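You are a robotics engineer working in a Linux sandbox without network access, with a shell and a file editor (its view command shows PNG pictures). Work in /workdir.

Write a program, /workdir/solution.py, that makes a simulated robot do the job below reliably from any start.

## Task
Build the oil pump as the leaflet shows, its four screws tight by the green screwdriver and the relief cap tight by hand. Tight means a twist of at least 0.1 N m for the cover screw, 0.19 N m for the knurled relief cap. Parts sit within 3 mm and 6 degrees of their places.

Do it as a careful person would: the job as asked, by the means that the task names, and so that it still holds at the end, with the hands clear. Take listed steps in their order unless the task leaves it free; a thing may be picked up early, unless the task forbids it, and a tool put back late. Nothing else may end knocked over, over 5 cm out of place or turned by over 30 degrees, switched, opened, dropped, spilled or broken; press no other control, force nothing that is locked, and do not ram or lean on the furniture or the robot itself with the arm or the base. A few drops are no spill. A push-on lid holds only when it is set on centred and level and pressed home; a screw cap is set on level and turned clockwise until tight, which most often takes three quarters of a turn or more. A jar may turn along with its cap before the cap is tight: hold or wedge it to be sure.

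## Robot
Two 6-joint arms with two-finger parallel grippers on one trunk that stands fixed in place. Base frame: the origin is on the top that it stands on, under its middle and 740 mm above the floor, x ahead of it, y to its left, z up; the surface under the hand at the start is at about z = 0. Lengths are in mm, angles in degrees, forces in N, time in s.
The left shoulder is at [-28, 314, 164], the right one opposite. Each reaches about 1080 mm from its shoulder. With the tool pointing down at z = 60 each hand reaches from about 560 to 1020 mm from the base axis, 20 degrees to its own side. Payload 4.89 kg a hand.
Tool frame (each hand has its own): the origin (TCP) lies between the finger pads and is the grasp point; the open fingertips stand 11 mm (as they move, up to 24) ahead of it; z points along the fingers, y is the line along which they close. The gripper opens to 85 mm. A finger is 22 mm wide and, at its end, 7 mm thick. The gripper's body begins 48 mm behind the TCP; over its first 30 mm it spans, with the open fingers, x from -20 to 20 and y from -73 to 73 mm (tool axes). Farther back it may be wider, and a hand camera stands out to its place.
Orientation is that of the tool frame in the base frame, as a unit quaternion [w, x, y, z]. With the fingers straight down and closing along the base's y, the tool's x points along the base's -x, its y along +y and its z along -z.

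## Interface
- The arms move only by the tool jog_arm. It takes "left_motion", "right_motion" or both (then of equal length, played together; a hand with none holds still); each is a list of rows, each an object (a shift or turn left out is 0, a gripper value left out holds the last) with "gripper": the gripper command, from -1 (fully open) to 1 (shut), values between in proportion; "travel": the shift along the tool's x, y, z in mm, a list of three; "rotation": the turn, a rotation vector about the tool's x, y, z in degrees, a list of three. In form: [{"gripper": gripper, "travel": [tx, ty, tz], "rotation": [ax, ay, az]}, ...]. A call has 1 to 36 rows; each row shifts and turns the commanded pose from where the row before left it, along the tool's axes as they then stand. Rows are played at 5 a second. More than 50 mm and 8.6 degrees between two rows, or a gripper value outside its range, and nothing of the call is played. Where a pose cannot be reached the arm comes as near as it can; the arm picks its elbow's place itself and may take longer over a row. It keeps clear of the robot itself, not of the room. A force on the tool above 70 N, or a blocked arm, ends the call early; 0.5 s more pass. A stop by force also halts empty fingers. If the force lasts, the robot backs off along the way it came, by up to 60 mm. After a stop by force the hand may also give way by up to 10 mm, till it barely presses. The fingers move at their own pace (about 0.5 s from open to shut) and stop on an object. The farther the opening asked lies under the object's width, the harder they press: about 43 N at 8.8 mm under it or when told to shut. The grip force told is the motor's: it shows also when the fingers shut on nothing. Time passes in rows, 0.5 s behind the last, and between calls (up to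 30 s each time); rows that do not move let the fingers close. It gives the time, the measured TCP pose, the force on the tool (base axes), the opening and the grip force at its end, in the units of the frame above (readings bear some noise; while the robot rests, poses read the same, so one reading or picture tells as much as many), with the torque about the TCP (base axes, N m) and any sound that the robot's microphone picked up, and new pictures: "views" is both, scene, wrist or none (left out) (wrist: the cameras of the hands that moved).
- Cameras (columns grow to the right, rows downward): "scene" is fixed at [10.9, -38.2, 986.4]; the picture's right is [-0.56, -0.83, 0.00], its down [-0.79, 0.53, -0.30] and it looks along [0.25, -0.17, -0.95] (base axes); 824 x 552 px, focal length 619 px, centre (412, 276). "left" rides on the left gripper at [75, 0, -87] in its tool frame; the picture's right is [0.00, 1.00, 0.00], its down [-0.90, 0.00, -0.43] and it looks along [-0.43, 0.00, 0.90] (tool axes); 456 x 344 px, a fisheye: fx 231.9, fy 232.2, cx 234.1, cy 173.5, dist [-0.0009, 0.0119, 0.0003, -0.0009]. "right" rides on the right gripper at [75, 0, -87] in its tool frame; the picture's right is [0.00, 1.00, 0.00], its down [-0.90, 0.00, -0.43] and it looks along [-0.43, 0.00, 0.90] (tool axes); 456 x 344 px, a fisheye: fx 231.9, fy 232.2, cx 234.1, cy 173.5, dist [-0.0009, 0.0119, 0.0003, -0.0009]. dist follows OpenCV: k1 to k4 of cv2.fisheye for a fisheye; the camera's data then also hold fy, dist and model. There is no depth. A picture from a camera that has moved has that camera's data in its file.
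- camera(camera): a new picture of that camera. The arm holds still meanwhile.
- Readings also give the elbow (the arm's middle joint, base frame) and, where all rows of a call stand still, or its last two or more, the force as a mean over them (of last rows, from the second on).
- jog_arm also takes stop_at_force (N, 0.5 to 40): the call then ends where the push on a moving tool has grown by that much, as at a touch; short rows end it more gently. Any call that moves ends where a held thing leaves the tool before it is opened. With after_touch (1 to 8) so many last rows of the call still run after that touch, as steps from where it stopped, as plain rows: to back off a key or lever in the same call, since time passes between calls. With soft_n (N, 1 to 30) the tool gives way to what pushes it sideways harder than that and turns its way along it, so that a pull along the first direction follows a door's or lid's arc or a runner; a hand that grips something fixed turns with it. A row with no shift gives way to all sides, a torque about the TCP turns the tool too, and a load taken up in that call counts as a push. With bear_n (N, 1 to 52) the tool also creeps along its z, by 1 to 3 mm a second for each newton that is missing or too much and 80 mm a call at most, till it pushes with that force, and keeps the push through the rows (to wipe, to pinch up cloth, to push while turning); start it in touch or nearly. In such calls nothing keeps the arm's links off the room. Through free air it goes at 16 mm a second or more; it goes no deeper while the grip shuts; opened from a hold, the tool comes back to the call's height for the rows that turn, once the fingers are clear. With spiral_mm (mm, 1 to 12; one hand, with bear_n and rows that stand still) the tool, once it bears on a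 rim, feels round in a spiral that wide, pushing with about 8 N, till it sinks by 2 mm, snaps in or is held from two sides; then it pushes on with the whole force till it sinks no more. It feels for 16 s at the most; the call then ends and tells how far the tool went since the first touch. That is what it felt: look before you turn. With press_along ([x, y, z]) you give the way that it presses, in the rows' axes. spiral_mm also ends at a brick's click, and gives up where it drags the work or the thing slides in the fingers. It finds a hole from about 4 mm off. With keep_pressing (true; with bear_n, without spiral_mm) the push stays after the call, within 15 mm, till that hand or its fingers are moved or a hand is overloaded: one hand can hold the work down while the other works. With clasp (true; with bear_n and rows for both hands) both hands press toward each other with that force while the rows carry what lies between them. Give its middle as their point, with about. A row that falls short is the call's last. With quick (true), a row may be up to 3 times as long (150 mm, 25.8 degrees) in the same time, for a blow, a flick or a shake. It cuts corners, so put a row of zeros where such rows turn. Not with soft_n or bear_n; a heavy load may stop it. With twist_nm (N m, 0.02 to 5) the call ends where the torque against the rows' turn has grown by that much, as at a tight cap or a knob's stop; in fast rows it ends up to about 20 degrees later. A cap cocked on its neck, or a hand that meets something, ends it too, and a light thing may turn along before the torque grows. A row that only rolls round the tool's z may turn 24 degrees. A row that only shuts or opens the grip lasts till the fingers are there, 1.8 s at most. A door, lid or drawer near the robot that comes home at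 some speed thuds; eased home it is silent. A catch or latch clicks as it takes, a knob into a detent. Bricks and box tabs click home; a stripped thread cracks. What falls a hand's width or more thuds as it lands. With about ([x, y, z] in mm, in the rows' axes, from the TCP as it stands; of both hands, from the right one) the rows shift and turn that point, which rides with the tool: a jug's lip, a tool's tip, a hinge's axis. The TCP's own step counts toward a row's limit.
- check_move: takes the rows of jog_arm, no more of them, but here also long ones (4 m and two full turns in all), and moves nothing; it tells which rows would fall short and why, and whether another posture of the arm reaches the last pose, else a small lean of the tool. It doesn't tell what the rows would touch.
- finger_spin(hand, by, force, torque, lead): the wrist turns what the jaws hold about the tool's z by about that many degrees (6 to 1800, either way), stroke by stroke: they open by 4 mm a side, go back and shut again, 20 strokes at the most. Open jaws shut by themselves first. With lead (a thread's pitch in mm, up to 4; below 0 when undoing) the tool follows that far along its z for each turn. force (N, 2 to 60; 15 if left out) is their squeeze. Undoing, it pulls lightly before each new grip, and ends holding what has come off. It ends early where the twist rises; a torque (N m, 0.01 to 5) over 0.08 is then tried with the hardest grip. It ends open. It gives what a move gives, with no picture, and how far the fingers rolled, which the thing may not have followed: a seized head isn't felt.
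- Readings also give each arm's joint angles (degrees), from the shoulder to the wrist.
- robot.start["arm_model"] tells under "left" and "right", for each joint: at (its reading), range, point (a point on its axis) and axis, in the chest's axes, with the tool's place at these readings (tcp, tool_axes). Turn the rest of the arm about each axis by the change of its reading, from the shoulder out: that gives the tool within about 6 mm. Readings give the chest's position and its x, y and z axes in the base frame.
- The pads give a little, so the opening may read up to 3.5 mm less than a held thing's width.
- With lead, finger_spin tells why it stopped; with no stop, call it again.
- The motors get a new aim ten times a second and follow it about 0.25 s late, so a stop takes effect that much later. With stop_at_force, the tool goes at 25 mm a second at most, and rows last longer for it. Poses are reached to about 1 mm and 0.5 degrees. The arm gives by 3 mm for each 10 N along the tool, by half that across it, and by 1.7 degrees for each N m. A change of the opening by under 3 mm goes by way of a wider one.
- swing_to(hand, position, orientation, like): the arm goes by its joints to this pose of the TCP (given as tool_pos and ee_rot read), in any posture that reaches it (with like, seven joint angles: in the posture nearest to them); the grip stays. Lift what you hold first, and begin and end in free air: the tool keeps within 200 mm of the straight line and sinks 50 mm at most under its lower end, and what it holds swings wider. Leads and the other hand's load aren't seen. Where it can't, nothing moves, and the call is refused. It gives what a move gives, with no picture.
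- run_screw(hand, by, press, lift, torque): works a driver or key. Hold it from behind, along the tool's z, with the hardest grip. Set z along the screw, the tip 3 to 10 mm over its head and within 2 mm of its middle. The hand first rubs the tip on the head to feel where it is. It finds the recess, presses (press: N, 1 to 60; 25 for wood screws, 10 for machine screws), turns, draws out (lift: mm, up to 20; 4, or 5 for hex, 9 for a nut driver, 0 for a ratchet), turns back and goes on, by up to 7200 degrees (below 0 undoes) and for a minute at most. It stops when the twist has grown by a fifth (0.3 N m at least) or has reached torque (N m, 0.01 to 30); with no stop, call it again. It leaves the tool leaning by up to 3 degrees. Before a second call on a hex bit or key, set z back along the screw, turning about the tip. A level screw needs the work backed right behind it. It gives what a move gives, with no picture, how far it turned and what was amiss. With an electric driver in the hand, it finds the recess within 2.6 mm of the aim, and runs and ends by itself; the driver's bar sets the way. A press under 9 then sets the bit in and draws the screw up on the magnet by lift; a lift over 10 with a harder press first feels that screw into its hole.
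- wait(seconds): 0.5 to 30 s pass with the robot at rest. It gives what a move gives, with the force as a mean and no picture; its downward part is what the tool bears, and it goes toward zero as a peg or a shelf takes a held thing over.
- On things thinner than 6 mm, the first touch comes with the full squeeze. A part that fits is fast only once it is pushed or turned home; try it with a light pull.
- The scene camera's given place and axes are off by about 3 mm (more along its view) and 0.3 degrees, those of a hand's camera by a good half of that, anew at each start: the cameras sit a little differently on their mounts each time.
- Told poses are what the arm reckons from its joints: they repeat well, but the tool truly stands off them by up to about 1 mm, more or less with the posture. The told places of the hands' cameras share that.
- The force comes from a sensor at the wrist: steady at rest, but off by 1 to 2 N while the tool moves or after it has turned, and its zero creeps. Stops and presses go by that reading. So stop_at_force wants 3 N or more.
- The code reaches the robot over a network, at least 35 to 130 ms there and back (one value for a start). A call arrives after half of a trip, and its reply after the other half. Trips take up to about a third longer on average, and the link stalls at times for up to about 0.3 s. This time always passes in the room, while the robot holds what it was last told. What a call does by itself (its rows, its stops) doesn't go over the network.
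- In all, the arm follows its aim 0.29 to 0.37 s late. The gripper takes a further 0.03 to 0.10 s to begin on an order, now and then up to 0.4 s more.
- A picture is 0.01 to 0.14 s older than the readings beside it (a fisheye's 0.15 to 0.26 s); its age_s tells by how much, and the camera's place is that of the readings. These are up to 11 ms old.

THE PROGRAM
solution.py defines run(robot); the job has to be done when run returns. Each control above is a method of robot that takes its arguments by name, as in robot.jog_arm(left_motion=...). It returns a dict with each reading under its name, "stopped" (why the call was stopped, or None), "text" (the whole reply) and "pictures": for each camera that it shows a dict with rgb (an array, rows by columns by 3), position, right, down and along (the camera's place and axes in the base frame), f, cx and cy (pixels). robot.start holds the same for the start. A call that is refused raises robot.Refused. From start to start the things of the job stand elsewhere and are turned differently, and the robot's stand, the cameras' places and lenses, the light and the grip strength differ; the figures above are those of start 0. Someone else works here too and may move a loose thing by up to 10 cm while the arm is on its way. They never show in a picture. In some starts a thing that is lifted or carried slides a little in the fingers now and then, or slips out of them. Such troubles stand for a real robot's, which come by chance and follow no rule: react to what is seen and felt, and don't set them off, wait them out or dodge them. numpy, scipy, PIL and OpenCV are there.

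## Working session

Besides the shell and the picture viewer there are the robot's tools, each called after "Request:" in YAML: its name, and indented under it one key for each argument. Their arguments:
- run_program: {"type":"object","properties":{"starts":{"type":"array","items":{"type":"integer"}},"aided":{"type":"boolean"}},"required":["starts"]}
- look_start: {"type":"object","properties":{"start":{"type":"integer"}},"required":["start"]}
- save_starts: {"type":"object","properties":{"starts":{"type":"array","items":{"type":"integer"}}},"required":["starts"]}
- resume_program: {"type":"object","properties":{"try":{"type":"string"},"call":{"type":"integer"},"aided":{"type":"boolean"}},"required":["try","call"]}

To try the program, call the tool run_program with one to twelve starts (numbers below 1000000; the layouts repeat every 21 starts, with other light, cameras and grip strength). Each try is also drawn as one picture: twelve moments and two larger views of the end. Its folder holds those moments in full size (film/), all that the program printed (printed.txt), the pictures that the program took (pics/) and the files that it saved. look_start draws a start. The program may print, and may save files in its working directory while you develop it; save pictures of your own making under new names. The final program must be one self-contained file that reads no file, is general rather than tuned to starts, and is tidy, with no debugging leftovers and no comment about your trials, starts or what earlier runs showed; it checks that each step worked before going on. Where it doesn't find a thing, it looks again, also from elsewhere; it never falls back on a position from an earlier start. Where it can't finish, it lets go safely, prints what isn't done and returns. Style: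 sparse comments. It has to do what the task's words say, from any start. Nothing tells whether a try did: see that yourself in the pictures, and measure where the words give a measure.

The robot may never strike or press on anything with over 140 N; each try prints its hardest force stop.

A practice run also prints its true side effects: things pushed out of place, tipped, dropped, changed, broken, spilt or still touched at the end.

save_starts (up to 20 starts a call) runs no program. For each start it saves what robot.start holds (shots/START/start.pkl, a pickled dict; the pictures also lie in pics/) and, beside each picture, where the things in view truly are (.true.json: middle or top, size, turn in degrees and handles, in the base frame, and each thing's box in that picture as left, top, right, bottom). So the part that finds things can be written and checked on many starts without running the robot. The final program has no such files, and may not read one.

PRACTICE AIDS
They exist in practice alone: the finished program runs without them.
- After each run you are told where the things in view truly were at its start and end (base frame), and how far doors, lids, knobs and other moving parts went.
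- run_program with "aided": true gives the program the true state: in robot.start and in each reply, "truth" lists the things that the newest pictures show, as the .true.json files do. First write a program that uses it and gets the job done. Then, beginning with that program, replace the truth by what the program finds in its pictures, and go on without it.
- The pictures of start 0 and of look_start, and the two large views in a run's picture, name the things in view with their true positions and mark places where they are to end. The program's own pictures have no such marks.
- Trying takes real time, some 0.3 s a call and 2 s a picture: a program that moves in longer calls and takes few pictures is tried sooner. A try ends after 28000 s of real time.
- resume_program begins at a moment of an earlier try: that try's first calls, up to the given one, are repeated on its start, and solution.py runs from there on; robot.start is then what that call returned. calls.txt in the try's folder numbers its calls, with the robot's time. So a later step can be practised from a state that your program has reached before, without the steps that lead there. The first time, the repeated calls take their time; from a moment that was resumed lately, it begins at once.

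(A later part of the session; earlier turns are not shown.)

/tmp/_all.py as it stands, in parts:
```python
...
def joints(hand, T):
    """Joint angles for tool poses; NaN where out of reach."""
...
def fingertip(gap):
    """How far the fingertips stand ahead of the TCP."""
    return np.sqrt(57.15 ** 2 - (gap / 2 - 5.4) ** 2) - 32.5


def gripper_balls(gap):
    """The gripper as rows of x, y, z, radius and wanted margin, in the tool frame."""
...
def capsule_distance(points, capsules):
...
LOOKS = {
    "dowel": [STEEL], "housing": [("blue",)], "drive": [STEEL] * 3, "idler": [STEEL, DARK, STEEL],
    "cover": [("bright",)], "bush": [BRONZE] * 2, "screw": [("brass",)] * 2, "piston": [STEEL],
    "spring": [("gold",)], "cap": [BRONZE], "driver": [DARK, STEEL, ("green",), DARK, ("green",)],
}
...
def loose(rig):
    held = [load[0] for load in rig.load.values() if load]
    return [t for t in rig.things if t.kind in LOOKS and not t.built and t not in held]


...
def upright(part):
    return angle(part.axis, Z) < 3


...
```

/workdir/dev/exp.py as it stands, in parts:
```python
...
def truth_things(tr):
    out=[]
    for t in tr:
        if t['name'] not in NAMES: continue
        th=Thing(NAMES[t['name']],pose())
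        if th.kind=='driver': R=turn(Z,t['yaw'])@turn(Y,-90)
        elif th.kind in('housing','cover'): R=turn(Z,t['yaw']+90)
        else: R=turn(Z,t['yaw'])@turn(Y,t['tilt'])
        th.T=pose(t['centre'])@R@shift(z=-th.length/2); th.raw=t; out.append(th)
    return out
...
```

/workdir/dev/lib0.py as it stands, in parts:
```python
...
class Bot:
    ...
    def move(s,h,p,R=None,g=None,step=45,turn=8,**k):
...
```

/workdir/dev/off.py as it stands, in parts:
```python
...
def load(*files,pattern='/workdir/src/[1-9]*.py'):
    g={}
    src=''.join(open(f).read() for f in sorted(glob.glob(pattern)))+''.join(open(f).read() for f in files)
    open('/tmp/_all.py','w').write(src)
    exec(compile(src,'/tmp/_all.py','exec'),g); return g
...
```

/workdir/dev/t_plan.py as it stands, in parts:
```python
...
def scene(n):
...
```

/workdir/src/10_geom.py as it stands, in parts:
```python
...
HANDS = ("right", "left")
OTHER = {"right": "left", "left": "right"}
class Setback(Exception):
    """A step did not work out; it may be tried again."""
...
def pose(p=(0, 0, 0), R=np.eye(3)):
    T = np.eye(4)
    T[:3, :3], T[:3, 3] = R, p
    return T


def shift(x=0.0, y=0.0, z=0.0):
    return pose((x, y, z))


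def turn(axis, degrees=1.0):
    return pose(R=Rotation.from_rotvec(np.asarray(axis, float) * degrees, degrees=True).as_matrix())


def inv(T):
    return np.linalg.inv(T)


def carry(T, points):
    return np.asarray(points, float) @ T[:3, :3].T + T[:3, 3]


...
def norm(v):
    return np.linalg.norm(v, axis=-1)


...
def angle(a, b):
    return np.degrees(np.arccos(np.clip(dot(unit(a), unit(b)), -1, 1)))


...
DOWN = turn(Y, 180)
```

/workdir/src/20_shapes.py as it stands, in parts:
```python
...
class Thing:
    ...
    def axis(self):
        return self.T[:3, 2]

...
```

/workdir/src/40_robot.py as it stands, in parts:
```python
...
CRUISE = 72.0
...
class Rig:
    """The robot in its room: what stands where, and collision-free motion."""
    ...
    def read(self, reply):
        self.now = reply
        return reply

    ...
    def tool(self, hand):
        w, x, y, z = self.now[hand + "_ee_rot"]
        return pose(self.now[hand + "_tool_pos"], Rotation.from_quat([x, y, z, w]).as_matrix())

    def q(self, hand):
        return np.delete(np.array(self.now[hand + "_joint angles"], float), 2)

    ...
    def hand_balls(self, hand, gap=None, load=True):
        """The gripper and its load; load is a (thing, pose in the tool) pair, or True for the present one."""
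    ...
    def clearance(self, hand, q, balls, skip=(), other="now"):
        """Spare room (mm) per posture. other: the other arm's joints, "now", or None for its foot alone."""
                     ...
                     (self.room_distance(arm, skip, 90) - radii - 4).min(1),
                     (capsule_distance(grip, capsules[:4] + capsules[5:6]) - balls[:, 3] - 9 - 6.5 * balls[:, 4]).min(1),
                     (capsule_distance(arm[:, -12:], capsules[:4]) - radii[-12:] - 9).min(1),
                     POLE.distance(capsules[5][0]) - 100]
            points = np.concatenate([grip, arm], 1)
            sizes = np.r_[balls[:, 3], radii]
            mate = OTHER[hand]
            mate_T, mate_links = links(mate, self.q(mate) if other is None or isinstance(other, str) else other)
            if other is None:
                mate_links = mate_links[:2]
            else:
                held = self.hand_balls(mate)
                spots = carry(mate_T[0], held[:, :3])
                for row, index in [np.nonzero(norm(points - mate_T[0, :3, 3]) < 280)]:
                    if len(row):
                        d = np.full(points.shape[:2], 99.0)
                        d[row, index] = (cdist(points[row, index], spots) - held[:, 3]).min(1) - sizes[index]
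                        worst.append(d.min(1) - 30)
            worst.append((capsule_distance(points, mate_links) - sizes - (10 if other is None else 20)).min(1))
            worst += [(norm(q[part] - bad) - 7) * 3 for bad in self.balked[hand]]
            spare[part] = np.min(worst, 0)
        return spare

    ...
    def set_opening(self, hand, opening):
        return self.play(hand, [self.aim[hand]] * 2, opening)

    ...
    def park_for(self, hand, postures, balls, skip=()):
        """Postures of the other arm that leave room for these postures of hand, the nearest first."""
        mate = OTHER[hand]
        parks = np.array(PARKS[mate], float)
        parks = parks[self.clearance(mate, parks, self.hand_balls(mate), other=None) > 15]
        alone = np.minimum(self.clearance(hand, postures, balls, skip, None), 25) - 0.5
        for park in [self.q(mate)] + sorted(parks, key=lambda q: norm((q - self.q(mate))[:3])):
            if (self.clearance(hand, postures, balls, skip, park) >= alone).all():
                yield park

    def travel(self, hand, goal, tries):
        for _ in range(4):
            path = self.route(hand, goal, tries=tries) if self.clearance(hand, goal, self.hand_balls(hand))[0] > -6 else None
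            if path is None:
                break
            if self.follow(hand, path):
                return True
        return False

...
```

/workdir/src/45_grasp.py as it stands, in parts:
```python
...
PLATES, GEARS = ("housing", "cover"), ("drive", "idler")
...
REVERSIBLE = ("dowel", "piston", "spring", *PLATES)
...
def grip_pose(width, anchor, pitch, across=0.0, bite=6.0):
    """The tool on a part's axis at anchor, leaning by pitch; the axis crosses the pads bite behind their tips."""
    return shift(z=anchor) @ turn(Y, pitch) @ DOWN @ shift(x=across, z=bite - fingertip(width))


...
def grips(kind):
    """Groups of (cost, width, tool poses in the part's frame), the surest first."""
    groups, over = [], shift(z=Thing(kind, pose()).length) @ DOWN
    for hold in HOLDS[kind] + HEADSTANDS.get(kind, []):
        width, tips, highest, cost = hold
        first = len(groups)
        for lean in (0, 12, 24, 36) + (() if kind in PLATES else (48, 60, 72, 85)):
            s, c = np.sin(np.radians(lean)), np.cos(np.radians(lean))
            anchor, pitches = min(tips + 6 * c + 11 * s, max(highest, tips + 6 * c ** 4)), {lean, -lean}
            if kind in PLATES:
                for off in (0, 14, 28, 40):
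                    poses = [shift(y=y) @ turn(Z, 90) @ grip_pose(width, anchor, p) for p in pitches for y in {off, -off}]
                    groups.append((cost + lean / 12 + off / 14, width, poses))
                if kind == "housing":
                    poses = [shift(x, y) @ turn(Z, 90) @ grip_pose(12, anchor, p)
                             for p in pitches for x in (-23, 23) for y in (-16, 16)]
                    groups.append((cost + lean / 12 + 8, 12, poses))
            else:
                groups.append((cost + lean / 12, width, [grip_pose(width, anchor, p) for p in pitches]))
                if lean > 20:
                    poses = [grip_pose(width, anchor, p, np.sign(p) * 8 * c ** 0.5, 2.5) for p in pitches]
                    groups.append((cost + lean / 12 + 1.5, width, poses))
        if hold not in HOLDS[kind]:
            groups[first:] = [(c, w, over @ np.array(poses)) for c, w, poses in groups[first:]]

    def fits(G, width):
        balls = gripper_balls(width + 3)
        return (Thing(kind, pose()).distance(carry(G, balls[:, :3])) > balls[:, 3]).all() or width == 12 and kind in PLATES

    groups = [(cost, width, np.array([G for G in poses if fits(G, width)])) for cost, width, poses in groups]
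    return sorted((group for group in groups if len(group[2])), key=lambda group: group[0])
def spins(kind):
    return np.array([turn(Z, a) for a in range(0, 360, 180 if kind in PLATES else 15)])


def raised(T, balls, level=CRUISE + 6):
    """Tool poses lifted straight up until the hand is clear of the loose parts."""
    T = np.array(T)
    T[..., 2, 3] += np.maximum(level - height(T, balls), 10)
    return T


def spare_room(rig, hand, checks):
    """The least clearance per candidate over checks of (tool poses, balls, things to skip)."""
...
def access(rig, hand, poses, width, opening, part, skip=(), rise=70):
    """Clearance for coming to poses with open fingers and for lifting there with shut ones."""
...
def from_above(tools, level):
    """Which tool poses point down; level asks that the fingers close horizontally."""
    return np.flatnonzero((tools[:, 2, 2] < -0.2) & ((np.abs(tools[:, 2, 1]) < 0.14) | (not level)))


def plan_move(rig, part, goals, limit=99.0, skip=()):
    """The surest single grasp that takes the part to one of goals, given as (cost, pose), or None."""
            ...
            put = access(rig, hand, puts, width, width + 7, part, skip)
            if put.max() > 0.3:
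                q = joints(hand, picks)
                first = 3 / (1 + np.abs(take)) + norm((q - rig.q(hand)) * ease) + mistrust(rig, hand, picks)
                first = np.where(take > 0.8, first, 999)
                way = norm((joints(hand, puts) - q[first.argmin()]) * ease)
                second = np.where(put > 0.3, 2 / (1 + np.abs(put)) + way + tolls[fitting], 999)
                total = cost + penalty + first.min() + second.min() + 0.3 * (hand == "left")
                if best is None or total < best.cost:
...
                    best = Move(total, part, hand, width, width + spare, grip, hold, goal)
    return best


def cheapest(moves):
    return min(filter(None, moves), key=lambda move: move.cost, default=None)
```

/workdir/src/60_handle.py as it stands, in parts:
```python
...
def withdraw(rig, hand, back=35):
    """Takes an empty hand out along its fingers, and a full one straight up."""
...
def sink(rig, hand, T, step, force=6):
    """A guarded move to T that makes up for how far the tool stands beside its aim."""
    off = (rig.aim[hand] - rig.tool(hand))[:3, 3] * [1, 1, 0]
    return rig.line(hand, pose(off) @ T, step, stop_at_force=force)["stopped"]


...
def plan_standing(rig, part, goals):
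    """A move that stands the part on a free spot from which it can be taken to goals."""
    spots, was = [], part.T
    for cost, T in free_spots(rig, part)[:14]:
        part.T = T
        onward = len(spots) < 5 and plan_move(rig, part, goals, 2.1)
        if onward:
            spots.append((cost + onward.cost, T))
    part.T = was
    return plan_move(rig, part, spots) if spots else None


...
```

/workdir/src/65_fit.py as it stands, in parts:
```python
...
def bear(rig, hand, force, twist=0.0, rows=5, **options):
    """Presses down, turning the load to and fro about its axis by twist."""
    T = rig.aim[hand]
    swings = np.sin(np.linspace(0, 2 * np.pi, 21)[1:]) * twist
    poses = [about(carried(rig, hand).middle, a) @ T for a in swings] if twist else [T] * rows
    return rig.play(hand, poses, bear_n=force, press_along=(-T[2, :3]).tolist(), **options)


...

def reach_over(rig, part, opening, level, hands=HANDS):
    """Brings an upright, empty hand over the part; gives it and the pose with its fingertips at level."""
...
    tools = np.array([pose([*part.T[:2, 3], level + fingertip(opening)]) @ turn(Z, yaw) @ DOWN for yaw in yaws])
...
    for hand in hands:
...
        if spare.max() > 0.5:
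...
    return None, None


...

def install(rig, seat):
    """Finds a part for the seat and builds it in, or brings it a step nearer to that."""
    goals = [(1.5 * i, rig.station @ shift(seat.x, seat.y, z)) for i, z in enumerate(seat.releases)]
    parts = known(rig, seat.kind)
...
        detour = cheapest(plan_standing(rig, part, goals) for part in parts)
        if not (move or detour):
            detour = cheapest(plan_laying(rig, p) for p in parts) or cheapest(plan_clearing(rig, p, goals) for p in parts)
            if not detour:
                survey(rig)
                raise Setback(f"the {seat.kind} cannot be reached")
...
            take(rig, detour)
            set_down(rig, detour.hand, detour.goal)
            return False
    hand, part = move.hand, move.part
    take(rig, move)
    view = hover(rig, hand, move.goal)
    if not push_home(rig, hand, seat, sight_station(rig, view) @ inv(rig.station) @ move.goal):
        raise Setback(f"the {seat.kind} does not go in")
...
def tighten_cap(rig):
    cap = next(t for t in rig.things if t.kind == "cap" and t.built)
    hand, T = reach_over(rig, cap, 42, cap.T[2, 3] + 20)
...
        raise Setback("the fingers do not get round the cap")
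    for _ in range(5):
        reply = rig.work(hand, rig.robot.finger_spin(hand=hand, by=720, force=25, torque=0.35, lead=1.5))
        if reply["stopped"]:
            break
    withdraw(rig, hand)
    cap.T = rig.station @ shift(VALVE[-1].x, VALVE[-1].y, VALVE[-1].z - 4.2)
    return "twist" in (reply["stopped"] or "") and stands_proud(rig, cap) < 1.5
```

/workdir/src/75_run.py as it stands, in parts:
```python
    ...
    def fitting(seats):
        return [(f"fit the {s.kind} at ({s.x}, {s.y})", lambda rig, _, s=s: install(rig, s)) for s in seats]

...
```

```bash
cd /workdir && export OMP_NUM_THREADS=1 && sed -i "s/if th.kind=='driver': R=turn(Z,t\['yaw'\])@turn(Y,-90)/if th.kind=='driver': R=turn(Z,t['yaw']+180)@turn(Y,90)/" dev/exp.py && cat > /tmp/d2.py <<'E'
import sys;sys.path.insert(0,'/workdir/dev')
from dry import *
ogo=Rig.go
def go(self,hand,T,then=(),skip=()):
    q0={h:self.q(h) for h in HANDS}
    try: return ogo(self,hand,T,then,skip)
    except Setback:
        P=joints(hand,np.array([T,*then]));b=self.hand_balls(hand)
        parks=list(self.park_for(hand,P,b,skip))
        print('  FAIL',sys._getframe(1).f_code.co_name,hand,T[:3,3],P[0],'alone',self.clearance(hand,P,b,skip,None),'parks',len(parks),'from',q0[hand],'now',self.q(hand),'mate',self.q(OTHER[hand]),'c now',self.clearance(hand,P,b,skip),self.clearance(hand,self.q(hand),b))
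        raise
Rig.go=go
for n in map(int,sys.argv[1:]): dry(n)
E
(timeout 550 python3 /tmp/d2.py 16 18 13 > /tmp/o1.txt 2>&1 &) ; timeout 550 python3 /tmp/d2.py 12 0 2>&1 | grep -v setback | tail -30; sleep 25; cat /tmp/o1.txt | grep -v setback| tail -30
```

```text
  FAIL take left [ 202.9 -481.8  104. ] [ 67.6  56.2  48.9 120.2  71.2 -49.9] alone [23.9 22.1  4.9] parks 0 from [-10. -25.  75.  50.  90.  -0.] now [-10. -25.  75.  50.  90.  -0.] mate [-21.6 -38.9 147.3 108.4  90.  -51.6] c now [-75.5 -78.9 -79.6] [80.]
  FAIL take left [ 202.9 -481.8  104. ] [ 67.6  56.2  48.9 120.2  71.2 130.1] alone [23.9 22.1  4.9] parks 0 from [-10. -25.  75.  50.  90.  -0.] now [-10. -25.  75.  50.  90.  -0.] mate [-21.6 -38.9 147.3 108.4  90.  -51.6] c now [-75.5 -78.9 -79.6] [80.]
  FAIL take left [ 126.7 -287.1  100.6] [ 73.7  35.   80.6 115.6  90.   -1.3] alone [28.2 26.3 15.1] parks 0 from [-10. -25.  75.  50.  90.   0.] now [-10. -25.  75.  50.  90.   0.] mate [-21.6 -37.4 149.6 112.2  90.   -6.6] c now [ -95.9  -93.9 -104.6] [80.]
  FAIL take left [ 126.7 -287.1  100.6] [ 73.7  35.   80.6 115.6  90.   88.7] alone [17.4 16.2 15.1] parks 0 from [-10. -25.  75.  50.  90.   0.] now [-10. -25.  75.  50.  90.   0.] mate [-21.6 -40.7 143.6 102.9  90.   -6.6] c now [ -94.2  -91.2 -104.6] [80.]
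  FAIL take left [ 126.7 -287.1  100.6] [ 73.7  35.   80.6 115.6  90.  -91.3] alone [24.3 22.4 15.1] parks 0 from [-10. -25.  75.  50.  90.   0.] now [-10. -25.  75.  50.  90.   0.] mate [-21.6 -40.7 143.6 102.9  90.   -6.6] c now [ -94.2  -91.2 -104.6] [80.]
  FAIL take left [ 126.7 -287.1  100.6] [  73.7   35.    80.6  115.6   90.  -151.3] alone [9.6 9.6 4.2] parks 0 from [-10. -25.  75.  50.  90.   0.] now [-10. -25.  75.  50.  90.   0.] mate [-21.6 -40.7 143.6 102.9  90.   -6.6] c now [ -92.1  -95.7 -104.6] [80.]
12 cpu 60 sim 626 calls 390 ['screw(0) l c4.4 w11 p24->0', 'screw(0) l c6.4 w11 p23->0', 'screw(0) r c7.8 w11 p47->0', 'FAILED fit the idler at (0, -16)', 'bush(0) l c3.6 w25 p0->0', 'bush(0) l c5.6 w25 p0->0', 'bush(0) l c8.7 w25 p0->0', 'FAILED fit the bush at (0, -16)', 'screw(0) r c4.6 w11 p24->0', 'FAILED fit the piston at (0, -92)']
  FAIL take left [ 260.6 -397.6  102.3] [ 67.1  54.3  45.7 100.   90.   67.1] alone [25.1 23.7 14. ] parks 0 from [ 54.2  22.9  99.6 122.5  90.   69.2] now [ 54.2  22.9  99.6 122.5  90.   69.2] mate [  0. -20.  55.  35.  90.   0.] c now [15.1 13.7 13.3] [20.8]
  FAIL take left [ 199.8 -442.5  102.4] [  73.3   60.7   33.8   95.7   94.9 -104. ] alone [6.9 3.8 4.3] parks 0 from [-10. -15. 105.  90.  90.   0.] now [-10. -15. 105.  90.  90.   0.] mate [-11.7  -5.9 134.1 127.3  86.6  75. ] c now [-45.  -31.4 -20.1] [82.6]
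  FAIL take left [ 199.8 -442.5  102.4] [  73.3   60.7   33.8   95.7   94.9 -104. ] alone [6.9 3.8 4.3] parks 0 from [-10. -15. 105.  90.  90.   0.] now [-10. -15. 105.  90.  90.   0.] mate [-12.  -10.5 129.9 118.5  86.6  74.7] c now [-26.7 -10.4 -14.1] [82.6]
  FAIL take left [ 199.8 -442.5  102.4] [  73.3   60.7   33.8   95.7   94.9 -104. ] alone [6.9 3.8 4.3] parks 0 from [-10. -15. 105.  90.  90.   0.] now [-10. -15. 105.  90.  90.   0.] mate [-12.  -10.5 129.9 118.5  86.6  74.7] c now [-26.7 -10.4 -14.1] [82.6]
  FAIL take left [ 199.8 -442.5  102.4] [  73.3   60.7   33.8   95.7   94.9 -104. ] alone [6.9 3.8 4.3] parks 0 from [-10. -15. 105.  90.  90.   0.] now [-10. -15. 105.  90.  90.   0.] mate [-12.  -10.5 129.9 118.5  86.6  74.7] c now [-26.7 -10.4 -14.1] [82.6]
  FAIL take left [ 168.8 -321.6  101.9] [ 71.4  40.   71.7 111.8  90.  -18.6] alone [23.4 23.4 14.7] parks 0 from [-10. -15. 105.  90.  90.   0.] now [-10. -15. 105.  90.  90.   0.] mate [-12.  -10.5 129.9 118.5  86.6  74.7] c now [-60.7 -58.4 -33.7] [82.6]
  FAIL take left [ 168.8 -321.6  101.9] [  71.4   40.    71.7  111.8   90.  -108.6] alone [26.6 26.  14.7] parks 0 from [-10. -15. 105.  90.  90.   0.] now [-10. -15. 105.  90.  90.   0.] mate [-12.  -10.5 129.9 118.5  86.6  74.7] c now [-41.5 -51.1 -51.1] [82.6]
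  FAIL take left [ 168.8 -321.6  101.9] [ 71.4  40.   71.7 111.8  90.   71.4] alone [7.3 5.7 5.7] parks 0 from [-10. -15. 105.  90.  90.   0.] now [-10. -15. 105.  90.  90.   0.] mate [-12.  -10.5 129.9 118.5  86.6  74.7] c now [-67.7 -95.1 -80.3] [82.6]
0 cpu 55 sim 717 calls 439 ['drive(76) r c14.4 w37 p59->0', 'screw(0) r c3.8 w11 p12->0', 'piston(90) l c13.7 w14 p85->89', 'piston(90) l c21.7 w14 p85->89', 'piston(90) l c29.7 w14 p85->89', 'piston(90) l c37.7 w14 p85->89', 'FAILED fit the piston at (0, -92)', 'spring(0) l c3.2 w13 p0->0', 'spring(0) l c5.4 w13 p0->0', 'spring(0) r c7.4 w13 p35->0']
  FAIL reach_over left [ 250.  -442.    97.9] [68.8 63.6 28.3 91.9 90.  38.8] alone [24.5 23.7] parks 0 from [39.6 20.1 68.6 88.6 90.  39.5] now [39.6 20.1 68.6 88.6 90.  39.5] mate [-40.7 -35.7 147.6 101.1  95.2 154.8] c now [-79.9 -74.7] [82.6]
  FAIL take left [ 231.8 -415.   102.4] [ 69.1  54.   47.  104.1  89.3 -14.1] alone [25.5 13.2  4.8] parks 0 from [ 68.5  60.9  37.4 109.4  85.6 -21.1] now [ 68.5  60.9  37.4 109.4  85.6 -21.1] mate [-30. -22.  95.  73.  90.   0.] c now [ -6.7 -11.7 -11.4] [23.3]
  FAIL take left [ 231.8 -415.   102.4] [ 69.1  54.   47.  104.1  89.3 -14.1] alone [25.5 13.2  4.8] parks 0 from [ 68.3  58.2  36.1 105.4  85.6 -21.3] now [ 68.3  58.2  36.1 105.4  85.6 -21.3] mate [-30. -22.  95.  73.  90.   0.] c now [ -6.7 -11.7 -11.4] [37.1]
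16 cpu 81 sim 767 calls 452 ['FAILED fit the dowel at (0, 45)', 'nofeel dowel', 'nofeel housing', 'drive(68) l c13.3 w12 p72->89', 'drive(68) l c21.3 w12 p72->89', 'drive(68) l c24.3 w37 p85->89', 'drive(89) r c20.5 w37 p72->0', 'FAILED fit the drive at (0, 16)', 'nofeel idler', 'cover(0) r c4.7 w58 p12->0', 'nofeel cover', 'bush(0) r c4.6 w25 p23->0', 'nofeel bush', 'bush(0) r c6.0 w25 p35->0', 'nofeel bush', 'screw(0) r c3.1 w11 p11->0', 'screw(0) r c3.3 w11 p11->0', 'nofeel screw', 'screw(0) r c3.4 w11 p12->0', 'lean 1.5']
18 cpu 58 sim 836 calls 474 ['nofeel dowel', 'bush(0) r c4.6 w25 p23->0', 'screw(0) r c3.3 w11 p11->0', 'screw(0) r c3.4 w11 p11->0', 'nofeel screw', 'screw(0) r c3.4 w11 p11->0', 'screw(0) r c3.5 w11 p12->0', 'lean 3.0', 'piston(90) r c12.9 w14 p85->89', 'piston(89) r c12.8 w14 p85->89', 'piston(89) r c12.7 w14 p85->89', 'piston(89) r c12.4 w14 p85->89', 'FAILED fit the piston at (0, -92)', 'FAILED tighten the cap']
, 'screw(0) r c3.4 w11 p11->0', 'screw(0) r c3.5 w11 p12->0', 'lean 3.0', 'piston(90) r c12.9 w14 p85->89', 'piston(89) r c12.8 w14 p85->89', 'piston(89) r c12.7 w14 p85->89', 'piston(89) r c12.4 w14 p85->89', 'FAILED fit the piston at (0, -92)', 'FAILED tighten the cap']
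```

```bash
cd /workdir && export OMP_NUM_THREADS=1 && python3 - <<'E'
def sub(f,a,b):
    s=open(f).read(); assert s.count(a)==1,(f,a,s.count(a)); open(f,'w').write(s.replace(a,b))
f='src/40_robot.py'
sub(f,'''            if other is None:
                mate_links = mate_links[:2]
            else:
''','''            worst.append((capsule_distance(points, mate_links[:2]) - sizes - 12).min(1))
            if other is not None:
                worst.append((capsule_distance(points, mate_links[2:]) - sizes - 20).min(1))
''')
sub(f,'''            worst.append((capsule_distance(points, mate_links) - sizes - (10 if other is None else 20)).min(1))
''','')
sub(f,'''        alone = np.minimum(self.clearance(hand, postures, balls, skip, None), 25) - 0.5
        for park in [self.q(mate)] + sorted(parks, key=lambda q: norm((q - self.q(mate))[:3])):
            if (self.clearance(hand, postures, balls, skip, park) >= alone).all():
                yield park
''','''        parks = [self.q(mate)] + sorted(parks, key=lambda q: norm((q - self.q(mate))[:3]))
        alone, tight = self.clearance(hand, postures, balls, skip, None), []
        for park in parks:
            spare = self.clearance(hand, postures, balls, skip, park) + 0.5
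            if (spare >= np.minimum(alone, 20)).all():
                yield park
            elif (spare >= np.minimum(alone, 0)).all():
                tight.append((spare.sum(), park))
        yield from (park for _, park in sorted(tight, key=lambda t: -t[0]))
''')
f='src/65_fit.py'
s=open(f).read();a=s.index('def reach_over');b=s.index('def install')
s=s[:a]+'''def reach_over(rig, part, opening, level, hands=HANDS, leans=(0,)):
    """Brings an empty hand over the part; gives it and its pose with the lowest edge of the fingers at level."""
    yaws = (90, 270) if part.kind in PLATES else range(0, 360, 15)
    balls = gripper_balls(opening)
    for lean, hand in itertools.product(leans, hands):
        tips = turn(Y, lean) @ DOWN @ shift(x=11 * np.sign(lean), z=-fingertip(opening))
        tools = np.array([pose([*part.T[:2, 3], level]) @ turn(Z, yaw) @ tips for yaw in yaws])
        spare = spare_room(rig, hand, [(T, balls, [part]) for T in (tools, shift(z=40) @ tools)])
        cost = norm((joints(hand, tools) - rig.q(hand)) * [1, 1, 1, 0.5, 0.5, 0.3]) - 5 * np.minimum(spare, 8)
        T = tools[np.where(spare > 0.5, cost, np.inf).argmin()]
        if spare.max() > 0.5 and rig.way_for(hand, [T], [part]):
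            rig.go(hand, raised(T, balls, max(level, part.T[2, 3] + part.length) + 16), [T], [part])
            rig.set_opening(hand, opening)
            return hand, T
    raise Setback(f"the hand cannot get over the {part.kind}")


def stands_proud(rig, part, hands=HANDS):
    """Feels by how much the top of a built part stands above where it should, after pressing it home."""
    opening = max(2 * part.solids[-1, 3] - 9, 0)
    hand, T = reach_over(rig, part, opening, part.T[2, 3] + part.length, hands, (0, 8, -8, 16, -16, 26, -26))
    sink(rig, hand, shift(z=-5) @ T, 1.5, 4)
    if rig.tool(hand)[2, 3] > T[2, 3] + 1.2:
        bear(rig, hand, 18, rows=8)
    proud = rig.tool(hand)[2, 3] - T[2, 3]
    withdraw(rig, hand, 15)
    return proud


'''+s[b:]
s=s.replace('if hand is None or sink(rig, hand, T, 3):','if sink(rig, hand, T, 3):')
open(f,'w').write(s)
sub('src/40_robot.py','''    def travel(self, hand, goal, tries):''','''    def way_for(self, hand, poses, skip=(), opening=20):
        """Whether the other arm can make room for these tool poses."""
        return next(self.park_for(hand, joints(hand, np.array(poses)), gripper_balls(opening), skip), None) is not None

    def travel(self, hand, goal, tries):''')
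sub('src/45_grasp.py','''                if best is None or total < best.cost:
                    hold, goal = holds[usable[first.argmin()]], targets[fitting[second.argmin()]]
''','''                ends = picks[first.argmin()], puts[second.argmin()]
                if (best is None or total < best.cost) and all(
                        rig.way_for(hand, [T, shift(z=70) @ T], [part], width + spare) for T in ends):
                    hold, goal = holds[usable[first.argmin()]], targets[fitting[second.argmin()]]
''')
E
python3 - <<'E'
import sys;sys.path.insert(0,'/workdir/dev')
from dry import *
# which corner is low?
T=turn(Y,16)@DOWN@shift(x=11,z=-fingertip(0));print(carry(T,[[-11,0,fingertip(0)],[11,0,fingertip(0)]]))
for n in(18,16,14):
  r=scene(n)
  for name,xy,z in(('cap',(0,-92),64.5),('piston',(0,-92),55),('dowel',(0,45),57.5),('dowel',(0,-45),57.5)):
    tools=np.array([r.station@shift(*xy,z+fingertip(42))@turn(Z,y)@DOWN for y in range(0,360,30)])
    q=joints('right',tools);print(n,name,q[0],spare_room(r,'right',[(tools,gripper_balls(42),[t for t in r.things if t.kind in LOOKS])]))
E
```

```text
[[  0.    0.    0. ]
 [-21.1   0.    6.1]]
18 cap [-67.6 -43.2 154.9 111.6  90.  -67.6] [-99. -99. -99. -99. -99. -99. -99. -99. -99. -99. -99. -99.]
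18 piston [nan nan nan nan nan nan] [-99. -99. -99. -99. -99. -99. -99. -99. -99. -99. -99. -99.]
18 dowel [nan nan nan nan nan nan] [-99. -99. -99. -99. -99. -99. -99. -99. -99. -99. -99. -99.]
18 dowel [nan nan nan nan nan nan] [-99. -99. -99. -99. -99. -99. -99. -99. -99. -99. -99. -99.]
16 cap [-72.7 -33.6 152.4 118.8  90.  -72.7] [  7.3   7.3   7.3   2.2 -99.    7.3   7.3   7.3   7.3   7.3   7.3   7.3]
16 piston [-72.7 -32.2 153.6 121.4  90.  -72.7] [  3.8   3.8   3.8   2.2 -99.    3.8   3.8   3.8   3.8   3.8   3.8   3.8]
16 dowel [nan nan nan nan nan nan] [-99. -99. -99. -99. -99. -99. -99. -99. -99. -99. -99. -99.]
16 dowel [nan nan nan nan nan nan] [-99. -99. -99. -99. -99. -99. -99. -99. -99. -99. -99. -99.]
14 cap [-78.4 -15.7 144.2 128.5  90.  -78.4] [ 17.5  17.5  14.3 -99.    2.7  17.5  17.5  17.5  17.5  17.5  17.5  17.5]
14 piston [-78.4 -14.3 145.1 130.8  90.  -78.4] [ 11.6  11.6  11.6 -99.    2.7  11.6  11.6  11.6  11.6  11.6  11.6  11.6]
14 dowel [-69.1 -39.9 155.3 115.4  90.  -69.1] [-99. -99. -99. -99. -99. -99. -99. -99. -99. -99. -99. -99.]
14 dowel [-76.2 -22.6 149.3 126.7  90.  -76.2] [10.9  9.2 15.4  0.4  1.6  9.2 10.9  9.2 16.7 16.7 16.7  9.2]
```

```bash
cd /workdir && python3 - <<'E'
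import pickle
s=pickle.load(open('shots/18/start.pkl','rb'))
for j in s['arm_model']['right']['joints'] if 'joints' in s['arm_model']['right'] else s['arm_model']['right'].items(): print(j)
E
cut -c1-200 runs/022_start16/printed.txt | tail -30; cut -c1-220 runs/023_start16/printed.txt | tail -30
```

```text
('at', [-94.84, -33.76, 0.0, 125.76, 91.98, 89.95, -94.79])
('range', [[-170.0, 170.0], [-95.0, 112.0], [0.0, 0.0], [2.0, 164.0], [-66.0, 273.0], [-170.0, 170.0], [-175.0, 175.0]])
('point', [[60.0, -420.0, 0.0], [197.5, -431.6, 0.0], [197.5, -431.6, 0.0], [86.9, -185.2, 353.4], [53.8, -575.6, 339.7], [180.4, -586.3, 339.7], [172.0, -685.9, 239.7]])
('axis', [[0.0, 0.0, 1.0], [0.9964, -0.0844, 0.0], [0.0, 0.0, 0.0], [0.9964, -0.0844, 0.0], [-0.9964, 0.0844, 0.0], [0.0844, 0.9964, 0.0002], [0.0009, 0.0001, -1.0]])
('slides', [False, False, False, False, False, False, False])
('tcp', [172.2, -685.9, 97.6])
('tool_axes', [[-1.0, 0.001, -0.0009], [0.001, 1.0, 0.0001], [0.0009, 0.0001, -1.0]])
[230, -480, 64] 5 [[-57. -48. 130.  78.  93. -57.]] 1.0 every row is in reach
[270, -480, 64] 0 [[-54. -48. 131.  83.  90. -54.]] 3.0 every row is in reach
[270, -480, 64] 2 [[-51. -45. 130.  83.  91. -51.]] 21.0 every row is in reach
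[270, -480, 64] 3 [[-50. -43. 129.  84.  92. -50.]] 29.0 every row is in reach
[270, -480, 64] 4 [[-49. -42. 129.  84.  92. -48.]] 38.0 every row is in reach
[270, -480, 64] 5 [[-47. -40. 128.  84.  93. -47.]] 45.0 every row is in reach
[230, -530, 64] 0 [[-74. -52. 131.  80.  90. -74.]] 16.0 every row is in reach
[230, -530, 64] 2 [[-71. -48. 131.  81.  91. -71.]] 25.0 every row is in reach
[230, -530, 64] 3 [[-69. -47. 130.  81.  92. -69.]] 31.0 every row is in reach
[230, -530, 64] 4 [[-68. -45. 130.  81.  92. -68.]] 38.0 every row is in reach
[230, -530, 64] 5 [[-67. -43. 129.  82.  93. -67.]] 46.0 every row is in reach
time: 3.6
left_tool_pos: [466.3, -89.0, 330.5]
left_ee_rot: [0.0, 0.0, 1.0, 0.0]
left_wrist_force: [-0.1, 0.3, 0.1]
left_ft_torque: [-0.07, -0.02, 0.03]
left_finger_gap: 85.3
left_gripper_force: 0.2
left_joint angles: [39.5, 20.0, 0.0, 68.6, 88.6, 90.0, 39.5]
left_elbow: [168.2, 322.1, 562.8]
right_tool_pos: [230.4, -444.0, 255.2]
right_ee_rot: [0.001, -0.001, 1.0, -0.001]
right_wrist_force: [0.8, -0.4, 0.6]
right_ft_torque: [0.06, 0.12, 0.01]
right_finger_gap: 85.3
right_gripper_force: 0.0
right_joint angles: [-59.3, -59.6, 0.0, 132.1, 72.6, 90.0, -59.3]
right_elbow: [-121.1, -100.9, 379.0]
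chest position: [-0.0, 0.1, 164.0]
chest axes: [[1.0, 0.0, 0.0], [0.0, 1.0, 0.0], [0.0, 0.0, 1.0]]cut: runs/022_start16/printed.txt: No such file or directory
```

```bash
cd /workdir && export OMP_NUM_THREADS=1 && python3 - <<'E'
def sub(f,a,b):
    s=open(f).read(); assert s.count(a)==1,(f,a,s.count(a)); open(f,'w').write(s.replace(a,b))
sub('src/65_fit.py','shift(x=11 * np.sign(lean), z=','shift(x=11 * np.sign(lean) * (abs(lean) > 5), z=')
sub('src/65_fit.py','reach_over(rig, cap, 42, cap.T[2, 3] + 20)','reach_over(rig, cap, 42, cap.T[2, 3] + 21, leans=(0, 1, -1, 2, -2, 3, -3))')
sub('src/60_handle.py','plan_move(rig, part, goals, 2.1)','plan_move(rig, part, goals, 5.1)')
E
(timeout 550 python3 /tmp/d2.py 16 18 13 > /tmp/o1.txt 2>&1 &) ; timeout 550 python3 /tmp/d2.py 12 0 4 19 2>&1 | tail -30; sleep 5; cat /tmp/o1.txt | tail -30
python3 - <<'E'
import sys;sys.path.insert(0,'/workdir/dev')
from dry import *
r=scene(12)
for t in loose(r): print(t.kind,carry(inv(r.station),t.middle),t.middle,t.axis.round(2))
E
```

```text
setback: the idler cannot be reached
setback: the idler cannot be reached
setback: the idler cannot be reached
setback: the piston cannot be reached
setback: the piston cannot be reached
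setback: the piston cannot be reached
setback: the piston cannot be reached
12 cpu 67 sim 669 calls 409 ['screw(0) l c4.7 w11 p24->0', 'FAILED fit the idler at (0, -16)', 'screw(0) r c4.6 w11 p24->0', 'FAILED fit the piston at (0, -92)']
0 cpu 62 sim 842 calls 504 ['drive(76) r c14.4 w37 p59->0', 'screw(0) r c3.8 w11 p12->0', 'piston(90) l c15.1 w14 p85->89', 'piston(89) l c12.7 w14 p85->89', 'piston(89) l c12.7 w14 p85->89', 'piston(89) l c12.6 w14 p85->89', 'FAILED fit the piston at (0, -92)']
4 cpu 29 sim 674 calls 427 ['bush(0) l c4.7 w25 p23->0']
19 cpu 52 sim 769 calls 478 ['FAILED fit the idler at (0, -16)', 'screw(0) r c3.3 w11 p12->0', 'screw(0) l c4.7 w11 p24->0', 'piston(0) l c4.8 w14 p24->0']
16 cpu 42 sim 795 calls 457 ['drive(68) l c13.5 w12 p72->89', 'drive(89) l c5.9 w12 p59->0', 'cover(0) r c4.7 w58 p12->0', 'bush(0) r c4.5 w25 p23->0', 'bush(0) r c6.0 w25 p35->0', 'screw(0) r c3.1 w11 p11->0', 'screw(0) r c3.3 w11 p11->0', 'screw(0) r c3.4 w11 p12->0', 'lean 1.5']
18 cpu 56 sim 884 calls 496 ['bush(0) r c4.6 w25 p23->0', 'screw(0) r c3.3 w11 p11->0', 'screw(0) r c3.5 w11 p11->0', 'screw(0) r c3.5 w11 p11->0', 'screw(0) r c3.5 w11 p12->0', 'lean 3.0', 'piston(90) r c12.9 w14 p85->89', 'piston(89) r c12.8 w14 p85->89', 'piston(89) r c12.7 w14 p85->89', 'piston(89) r c12.4 w14 p85->89', 'FAILED fit the piston at (0, -92)']
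13 cpu 28 sim 681 calls 425 ['screw(0) r c3.4 w11 p12->0', 'screw(0) r c4.5 w11 p24->0']
dowel [ -39.8 -173.    24.4] [ 260.2 -560.    24.4] [-0. -0.  1.]
dowel [ -39.7 -210.8   24.4] [ 260.3 -597.8   24.4] [ 0. -0.  1.]
cover [ 95.4 -15.8   6. ] [ 395.4 -402.8    6. ] [-0. -0.  1.]
driver [ 162.2 -247.2   14.1] [ 462.2 -634.2   14.1] [-0.   1.   0.1]
idler [-101.1  -86.6   18. ] [ 198.9 -473.6   18. ] [-0.9  0.1 -0.5]
cap [188.3  30.3  19. ] [ 488.3 -356.7   19. ] [-0.  0.  1.]
housing [109.7 252.7   9. ] [ 409.7 -134.3    9. ] [ 0. -0.  1.]
bush [-173.3   99.9   10. ] [ 126.7 -287.1   10. ] [0. 0. 1.]
drive [-61.  270.1  33.5] [ 239.  -116.9   33.5] [0. 0. 1.]
bush [ 12.8 314.6  10. ] [312.8 -72.4  10. ] [0. 0. 1.]
spring [-121.9 -241.4   13. ] [ 178.1 -628.4   13. ] [ 0. -0.  1.]
piston [-201.2 -345.3   11. ] [  98.8 -732.3   11. ] [0. 0. 1.]
screw [ 151.8 -115.8   20. ] [ 451.8 -502.8   20. ] [-0.  0.  1.]
screw [ 118.2 -271.4   20. ] [ 418.2 -658.4   20. ] [ 0. -0.  1.]
screw [150.5 -81.2  20. ] [ 450.5 -468.2   20. ] [0. 0. 1.]
screw [-108.  -113.7   20. ] [ 192.  -500.7   20. ] [ 0. -0.  1.]
```

```bash
cd /workdir && export OMP_NUM_THREADS=1 && python3 - <<'E'
def sub(f,a,b):
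    s=open(f).read(); assert s.count(a)==1,(f,a,s.count(a)); open(f,'w').write(s.replace(a,b))
f='src/45_grasp.py'
sub(f,'(48, 60, 72, 85)','(48, 60, 69, 77, 88)')
sub(f,'''                if lean > 20:
                    poses = [grip_pose(width, anchor, p, np.sign(p) * 8 * c ** 0.5, 2.5) for p in pitches]
                    groups.append((cost + lean / 12 + 1.5, width, poses))
''','''                # With a corner or the edge of the pads, so that the fingers stay clear of the table.
                for across in [8 * c ** 0.5] * (lean > 20) + [0, -6] * (lean > 40):
                    poses = [grip_pose(width, anchor, p, np.sign(p) * across, 2.5) for p in pitches]
                    groups.append((cost + lean / 12 + 1.5 + abs(across) / 20, width, poses))
''')
f='src/65_fit.py'
sub(f,'''    move = cheapest(plan_move(rig, part, goals, 5.1) for part in parts)
    if move is None or move.cost > 9:
''','''    move = cheapest(plan_move(rig, part, goals, 10) for part in parts)
    if move is None or move.cost > 6:
''')
sub(f,'if move is None or detour and detour.cost < move.cost + 2:','if move is None or detour and detour.cost < move.cost + 1:')
E
cat > /tmp/d3.py <<'E'
import sys;sys.path.insert(0,'/workdir/dev')
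from dry import *
r=scene(12);r.things=[t for t in r.things if t.kind not in LOOKS or t.kind in('piston','idler','spring')]
for kind in('piston','idler'):
  p=[t for t in r.things if t.kind==kind][0]
  turns=spins(kind);holds=np.vstack([turns, shift(z=p.length) @ DOWN @ turns]) if kind in REVERSIBLE else turns
  for cost,w,grp in grips(kind):
    for h in HANDS:
      for gr in grp:
        u=from_above(p.T@holds@gr,not upright(p))
        if not len(u): continue
        P=p.T@holds[u]@gr;q=joints(h,P)
        a=r.clearance(h,q,gripper_balls(w+6),[p],None);b=access(r,h,P,w,w+6,p,(),CRUISE+6)
        if a.max()>-3: print(kind,'%.1f'%cost,w,h,'lean',int(angle(gr[:3,2],-Z)),'at %.1f access %.1f'%(a.max(),b.max()),q[a.argmax()])
E
python3 /tmp/d3.py | head -50
```

```text
piston 1.0 14 right lean 12 at 1.3 access -10.3 [-102.4   -8.   155.3  157.5   96.4   32.1]
piston 5.0 14 right lean 59 at 5.1 access -2.2 [ -66.2   33.9  154.7  199.2  149.4 -102.3]
piston 5.8 14 right lean 68 at 0.7 access -0.3 [-62.6  42.6 152.6 202.  158.8 -97.3]
piston 6.5 14 right lean 59 at 6.9 access -1.4 [ -65.6   32.8  154.6  197.   149.5 -101.1]
piston 6.8 14 right lean 59 at 10.8 access -2.1 [ -66.2   31.8  154.8  197.2  149.4 -102.2]
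piston 6.8 14 right lean 59 at 1.7 access -0.6 [-65.   33.8 154.4 196.8 149.6 -99.9]
piston 7.2 14 right lean 68 at 0.6 access 0.6 [-153.6   16.1  145.2   98.5   51.9   17.5]
piston 7.5 14 right lean 68 at 1.6 access 0.1 [-62.3  40.5 152.9 199.4 158.9 -96.4]
piston 10.0 14 right lean 59 at -0.9 access -99.0 [ -66.2   35.8  154.5  200.9  149.4 -102.3]
piston 11.5 14 right lean 59 at 0.9 access -1.4 [ -65.6   34.7  154.5  198.7  149.5 -101.1]
piston 11.8 14 right lean 59 at 5.8 access -2.1 [ -66.2   33.7  154.7  198.9  149.4 -102.2]
piston 12.5 14 right lean 68 at 0.1 access 0.1 [-153.4   16.4  145.4   99.    51.7   17.7]
```

```bash
cd /workdir; ls; wc -l src/*.py dev/*.py; cat mk.sh
```

```text
dev
exps
last.sh
mk.sh
pics
runs
shots
solution.py
src
start0
v
    85 src/10_geom.py
   114 src/20_shapes.py
   101 src/30_arm.py
   285 src/40_robot.py
   145 src/45_grasp.py
   119 src/50_view.py
   115 src/52_edges.py
   304 src/53_find.py
    80 src/55_look.py
   252 src/60_handle.py
   146 src/65_fit.py
   177 src/70_driver.py
    65 src/75_run.py
    26 dev/data.py
    58 dev/dry.py
    30 dev/exp.py
    36 dev/fitself.py
    32 dev/k0.py
    21 dev/lg.py
    38 dev/lib0.py
    89 dev/log.py
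    15 dev/off.py
    13 dev/sheet.py
    12 dev/t_cal.py
    56 dev/t_col.py
    31 dev/t_dims.py
     7 dev/t_find.py
    21 dev/t_near.py
    19 dev/t_ortho.py
    24 dev/t_plan.py
    41 dev/vis0.py
    31 dev/vt.py
  2588 total
#!/bin/bash
# experiment build: library + dev logging + given body
cd /workdir; cat src/[1-7]*.py dev/log.py $1 > solution.py; python3 -c "import ast;ast.parse(open('solution.py').read())"
```

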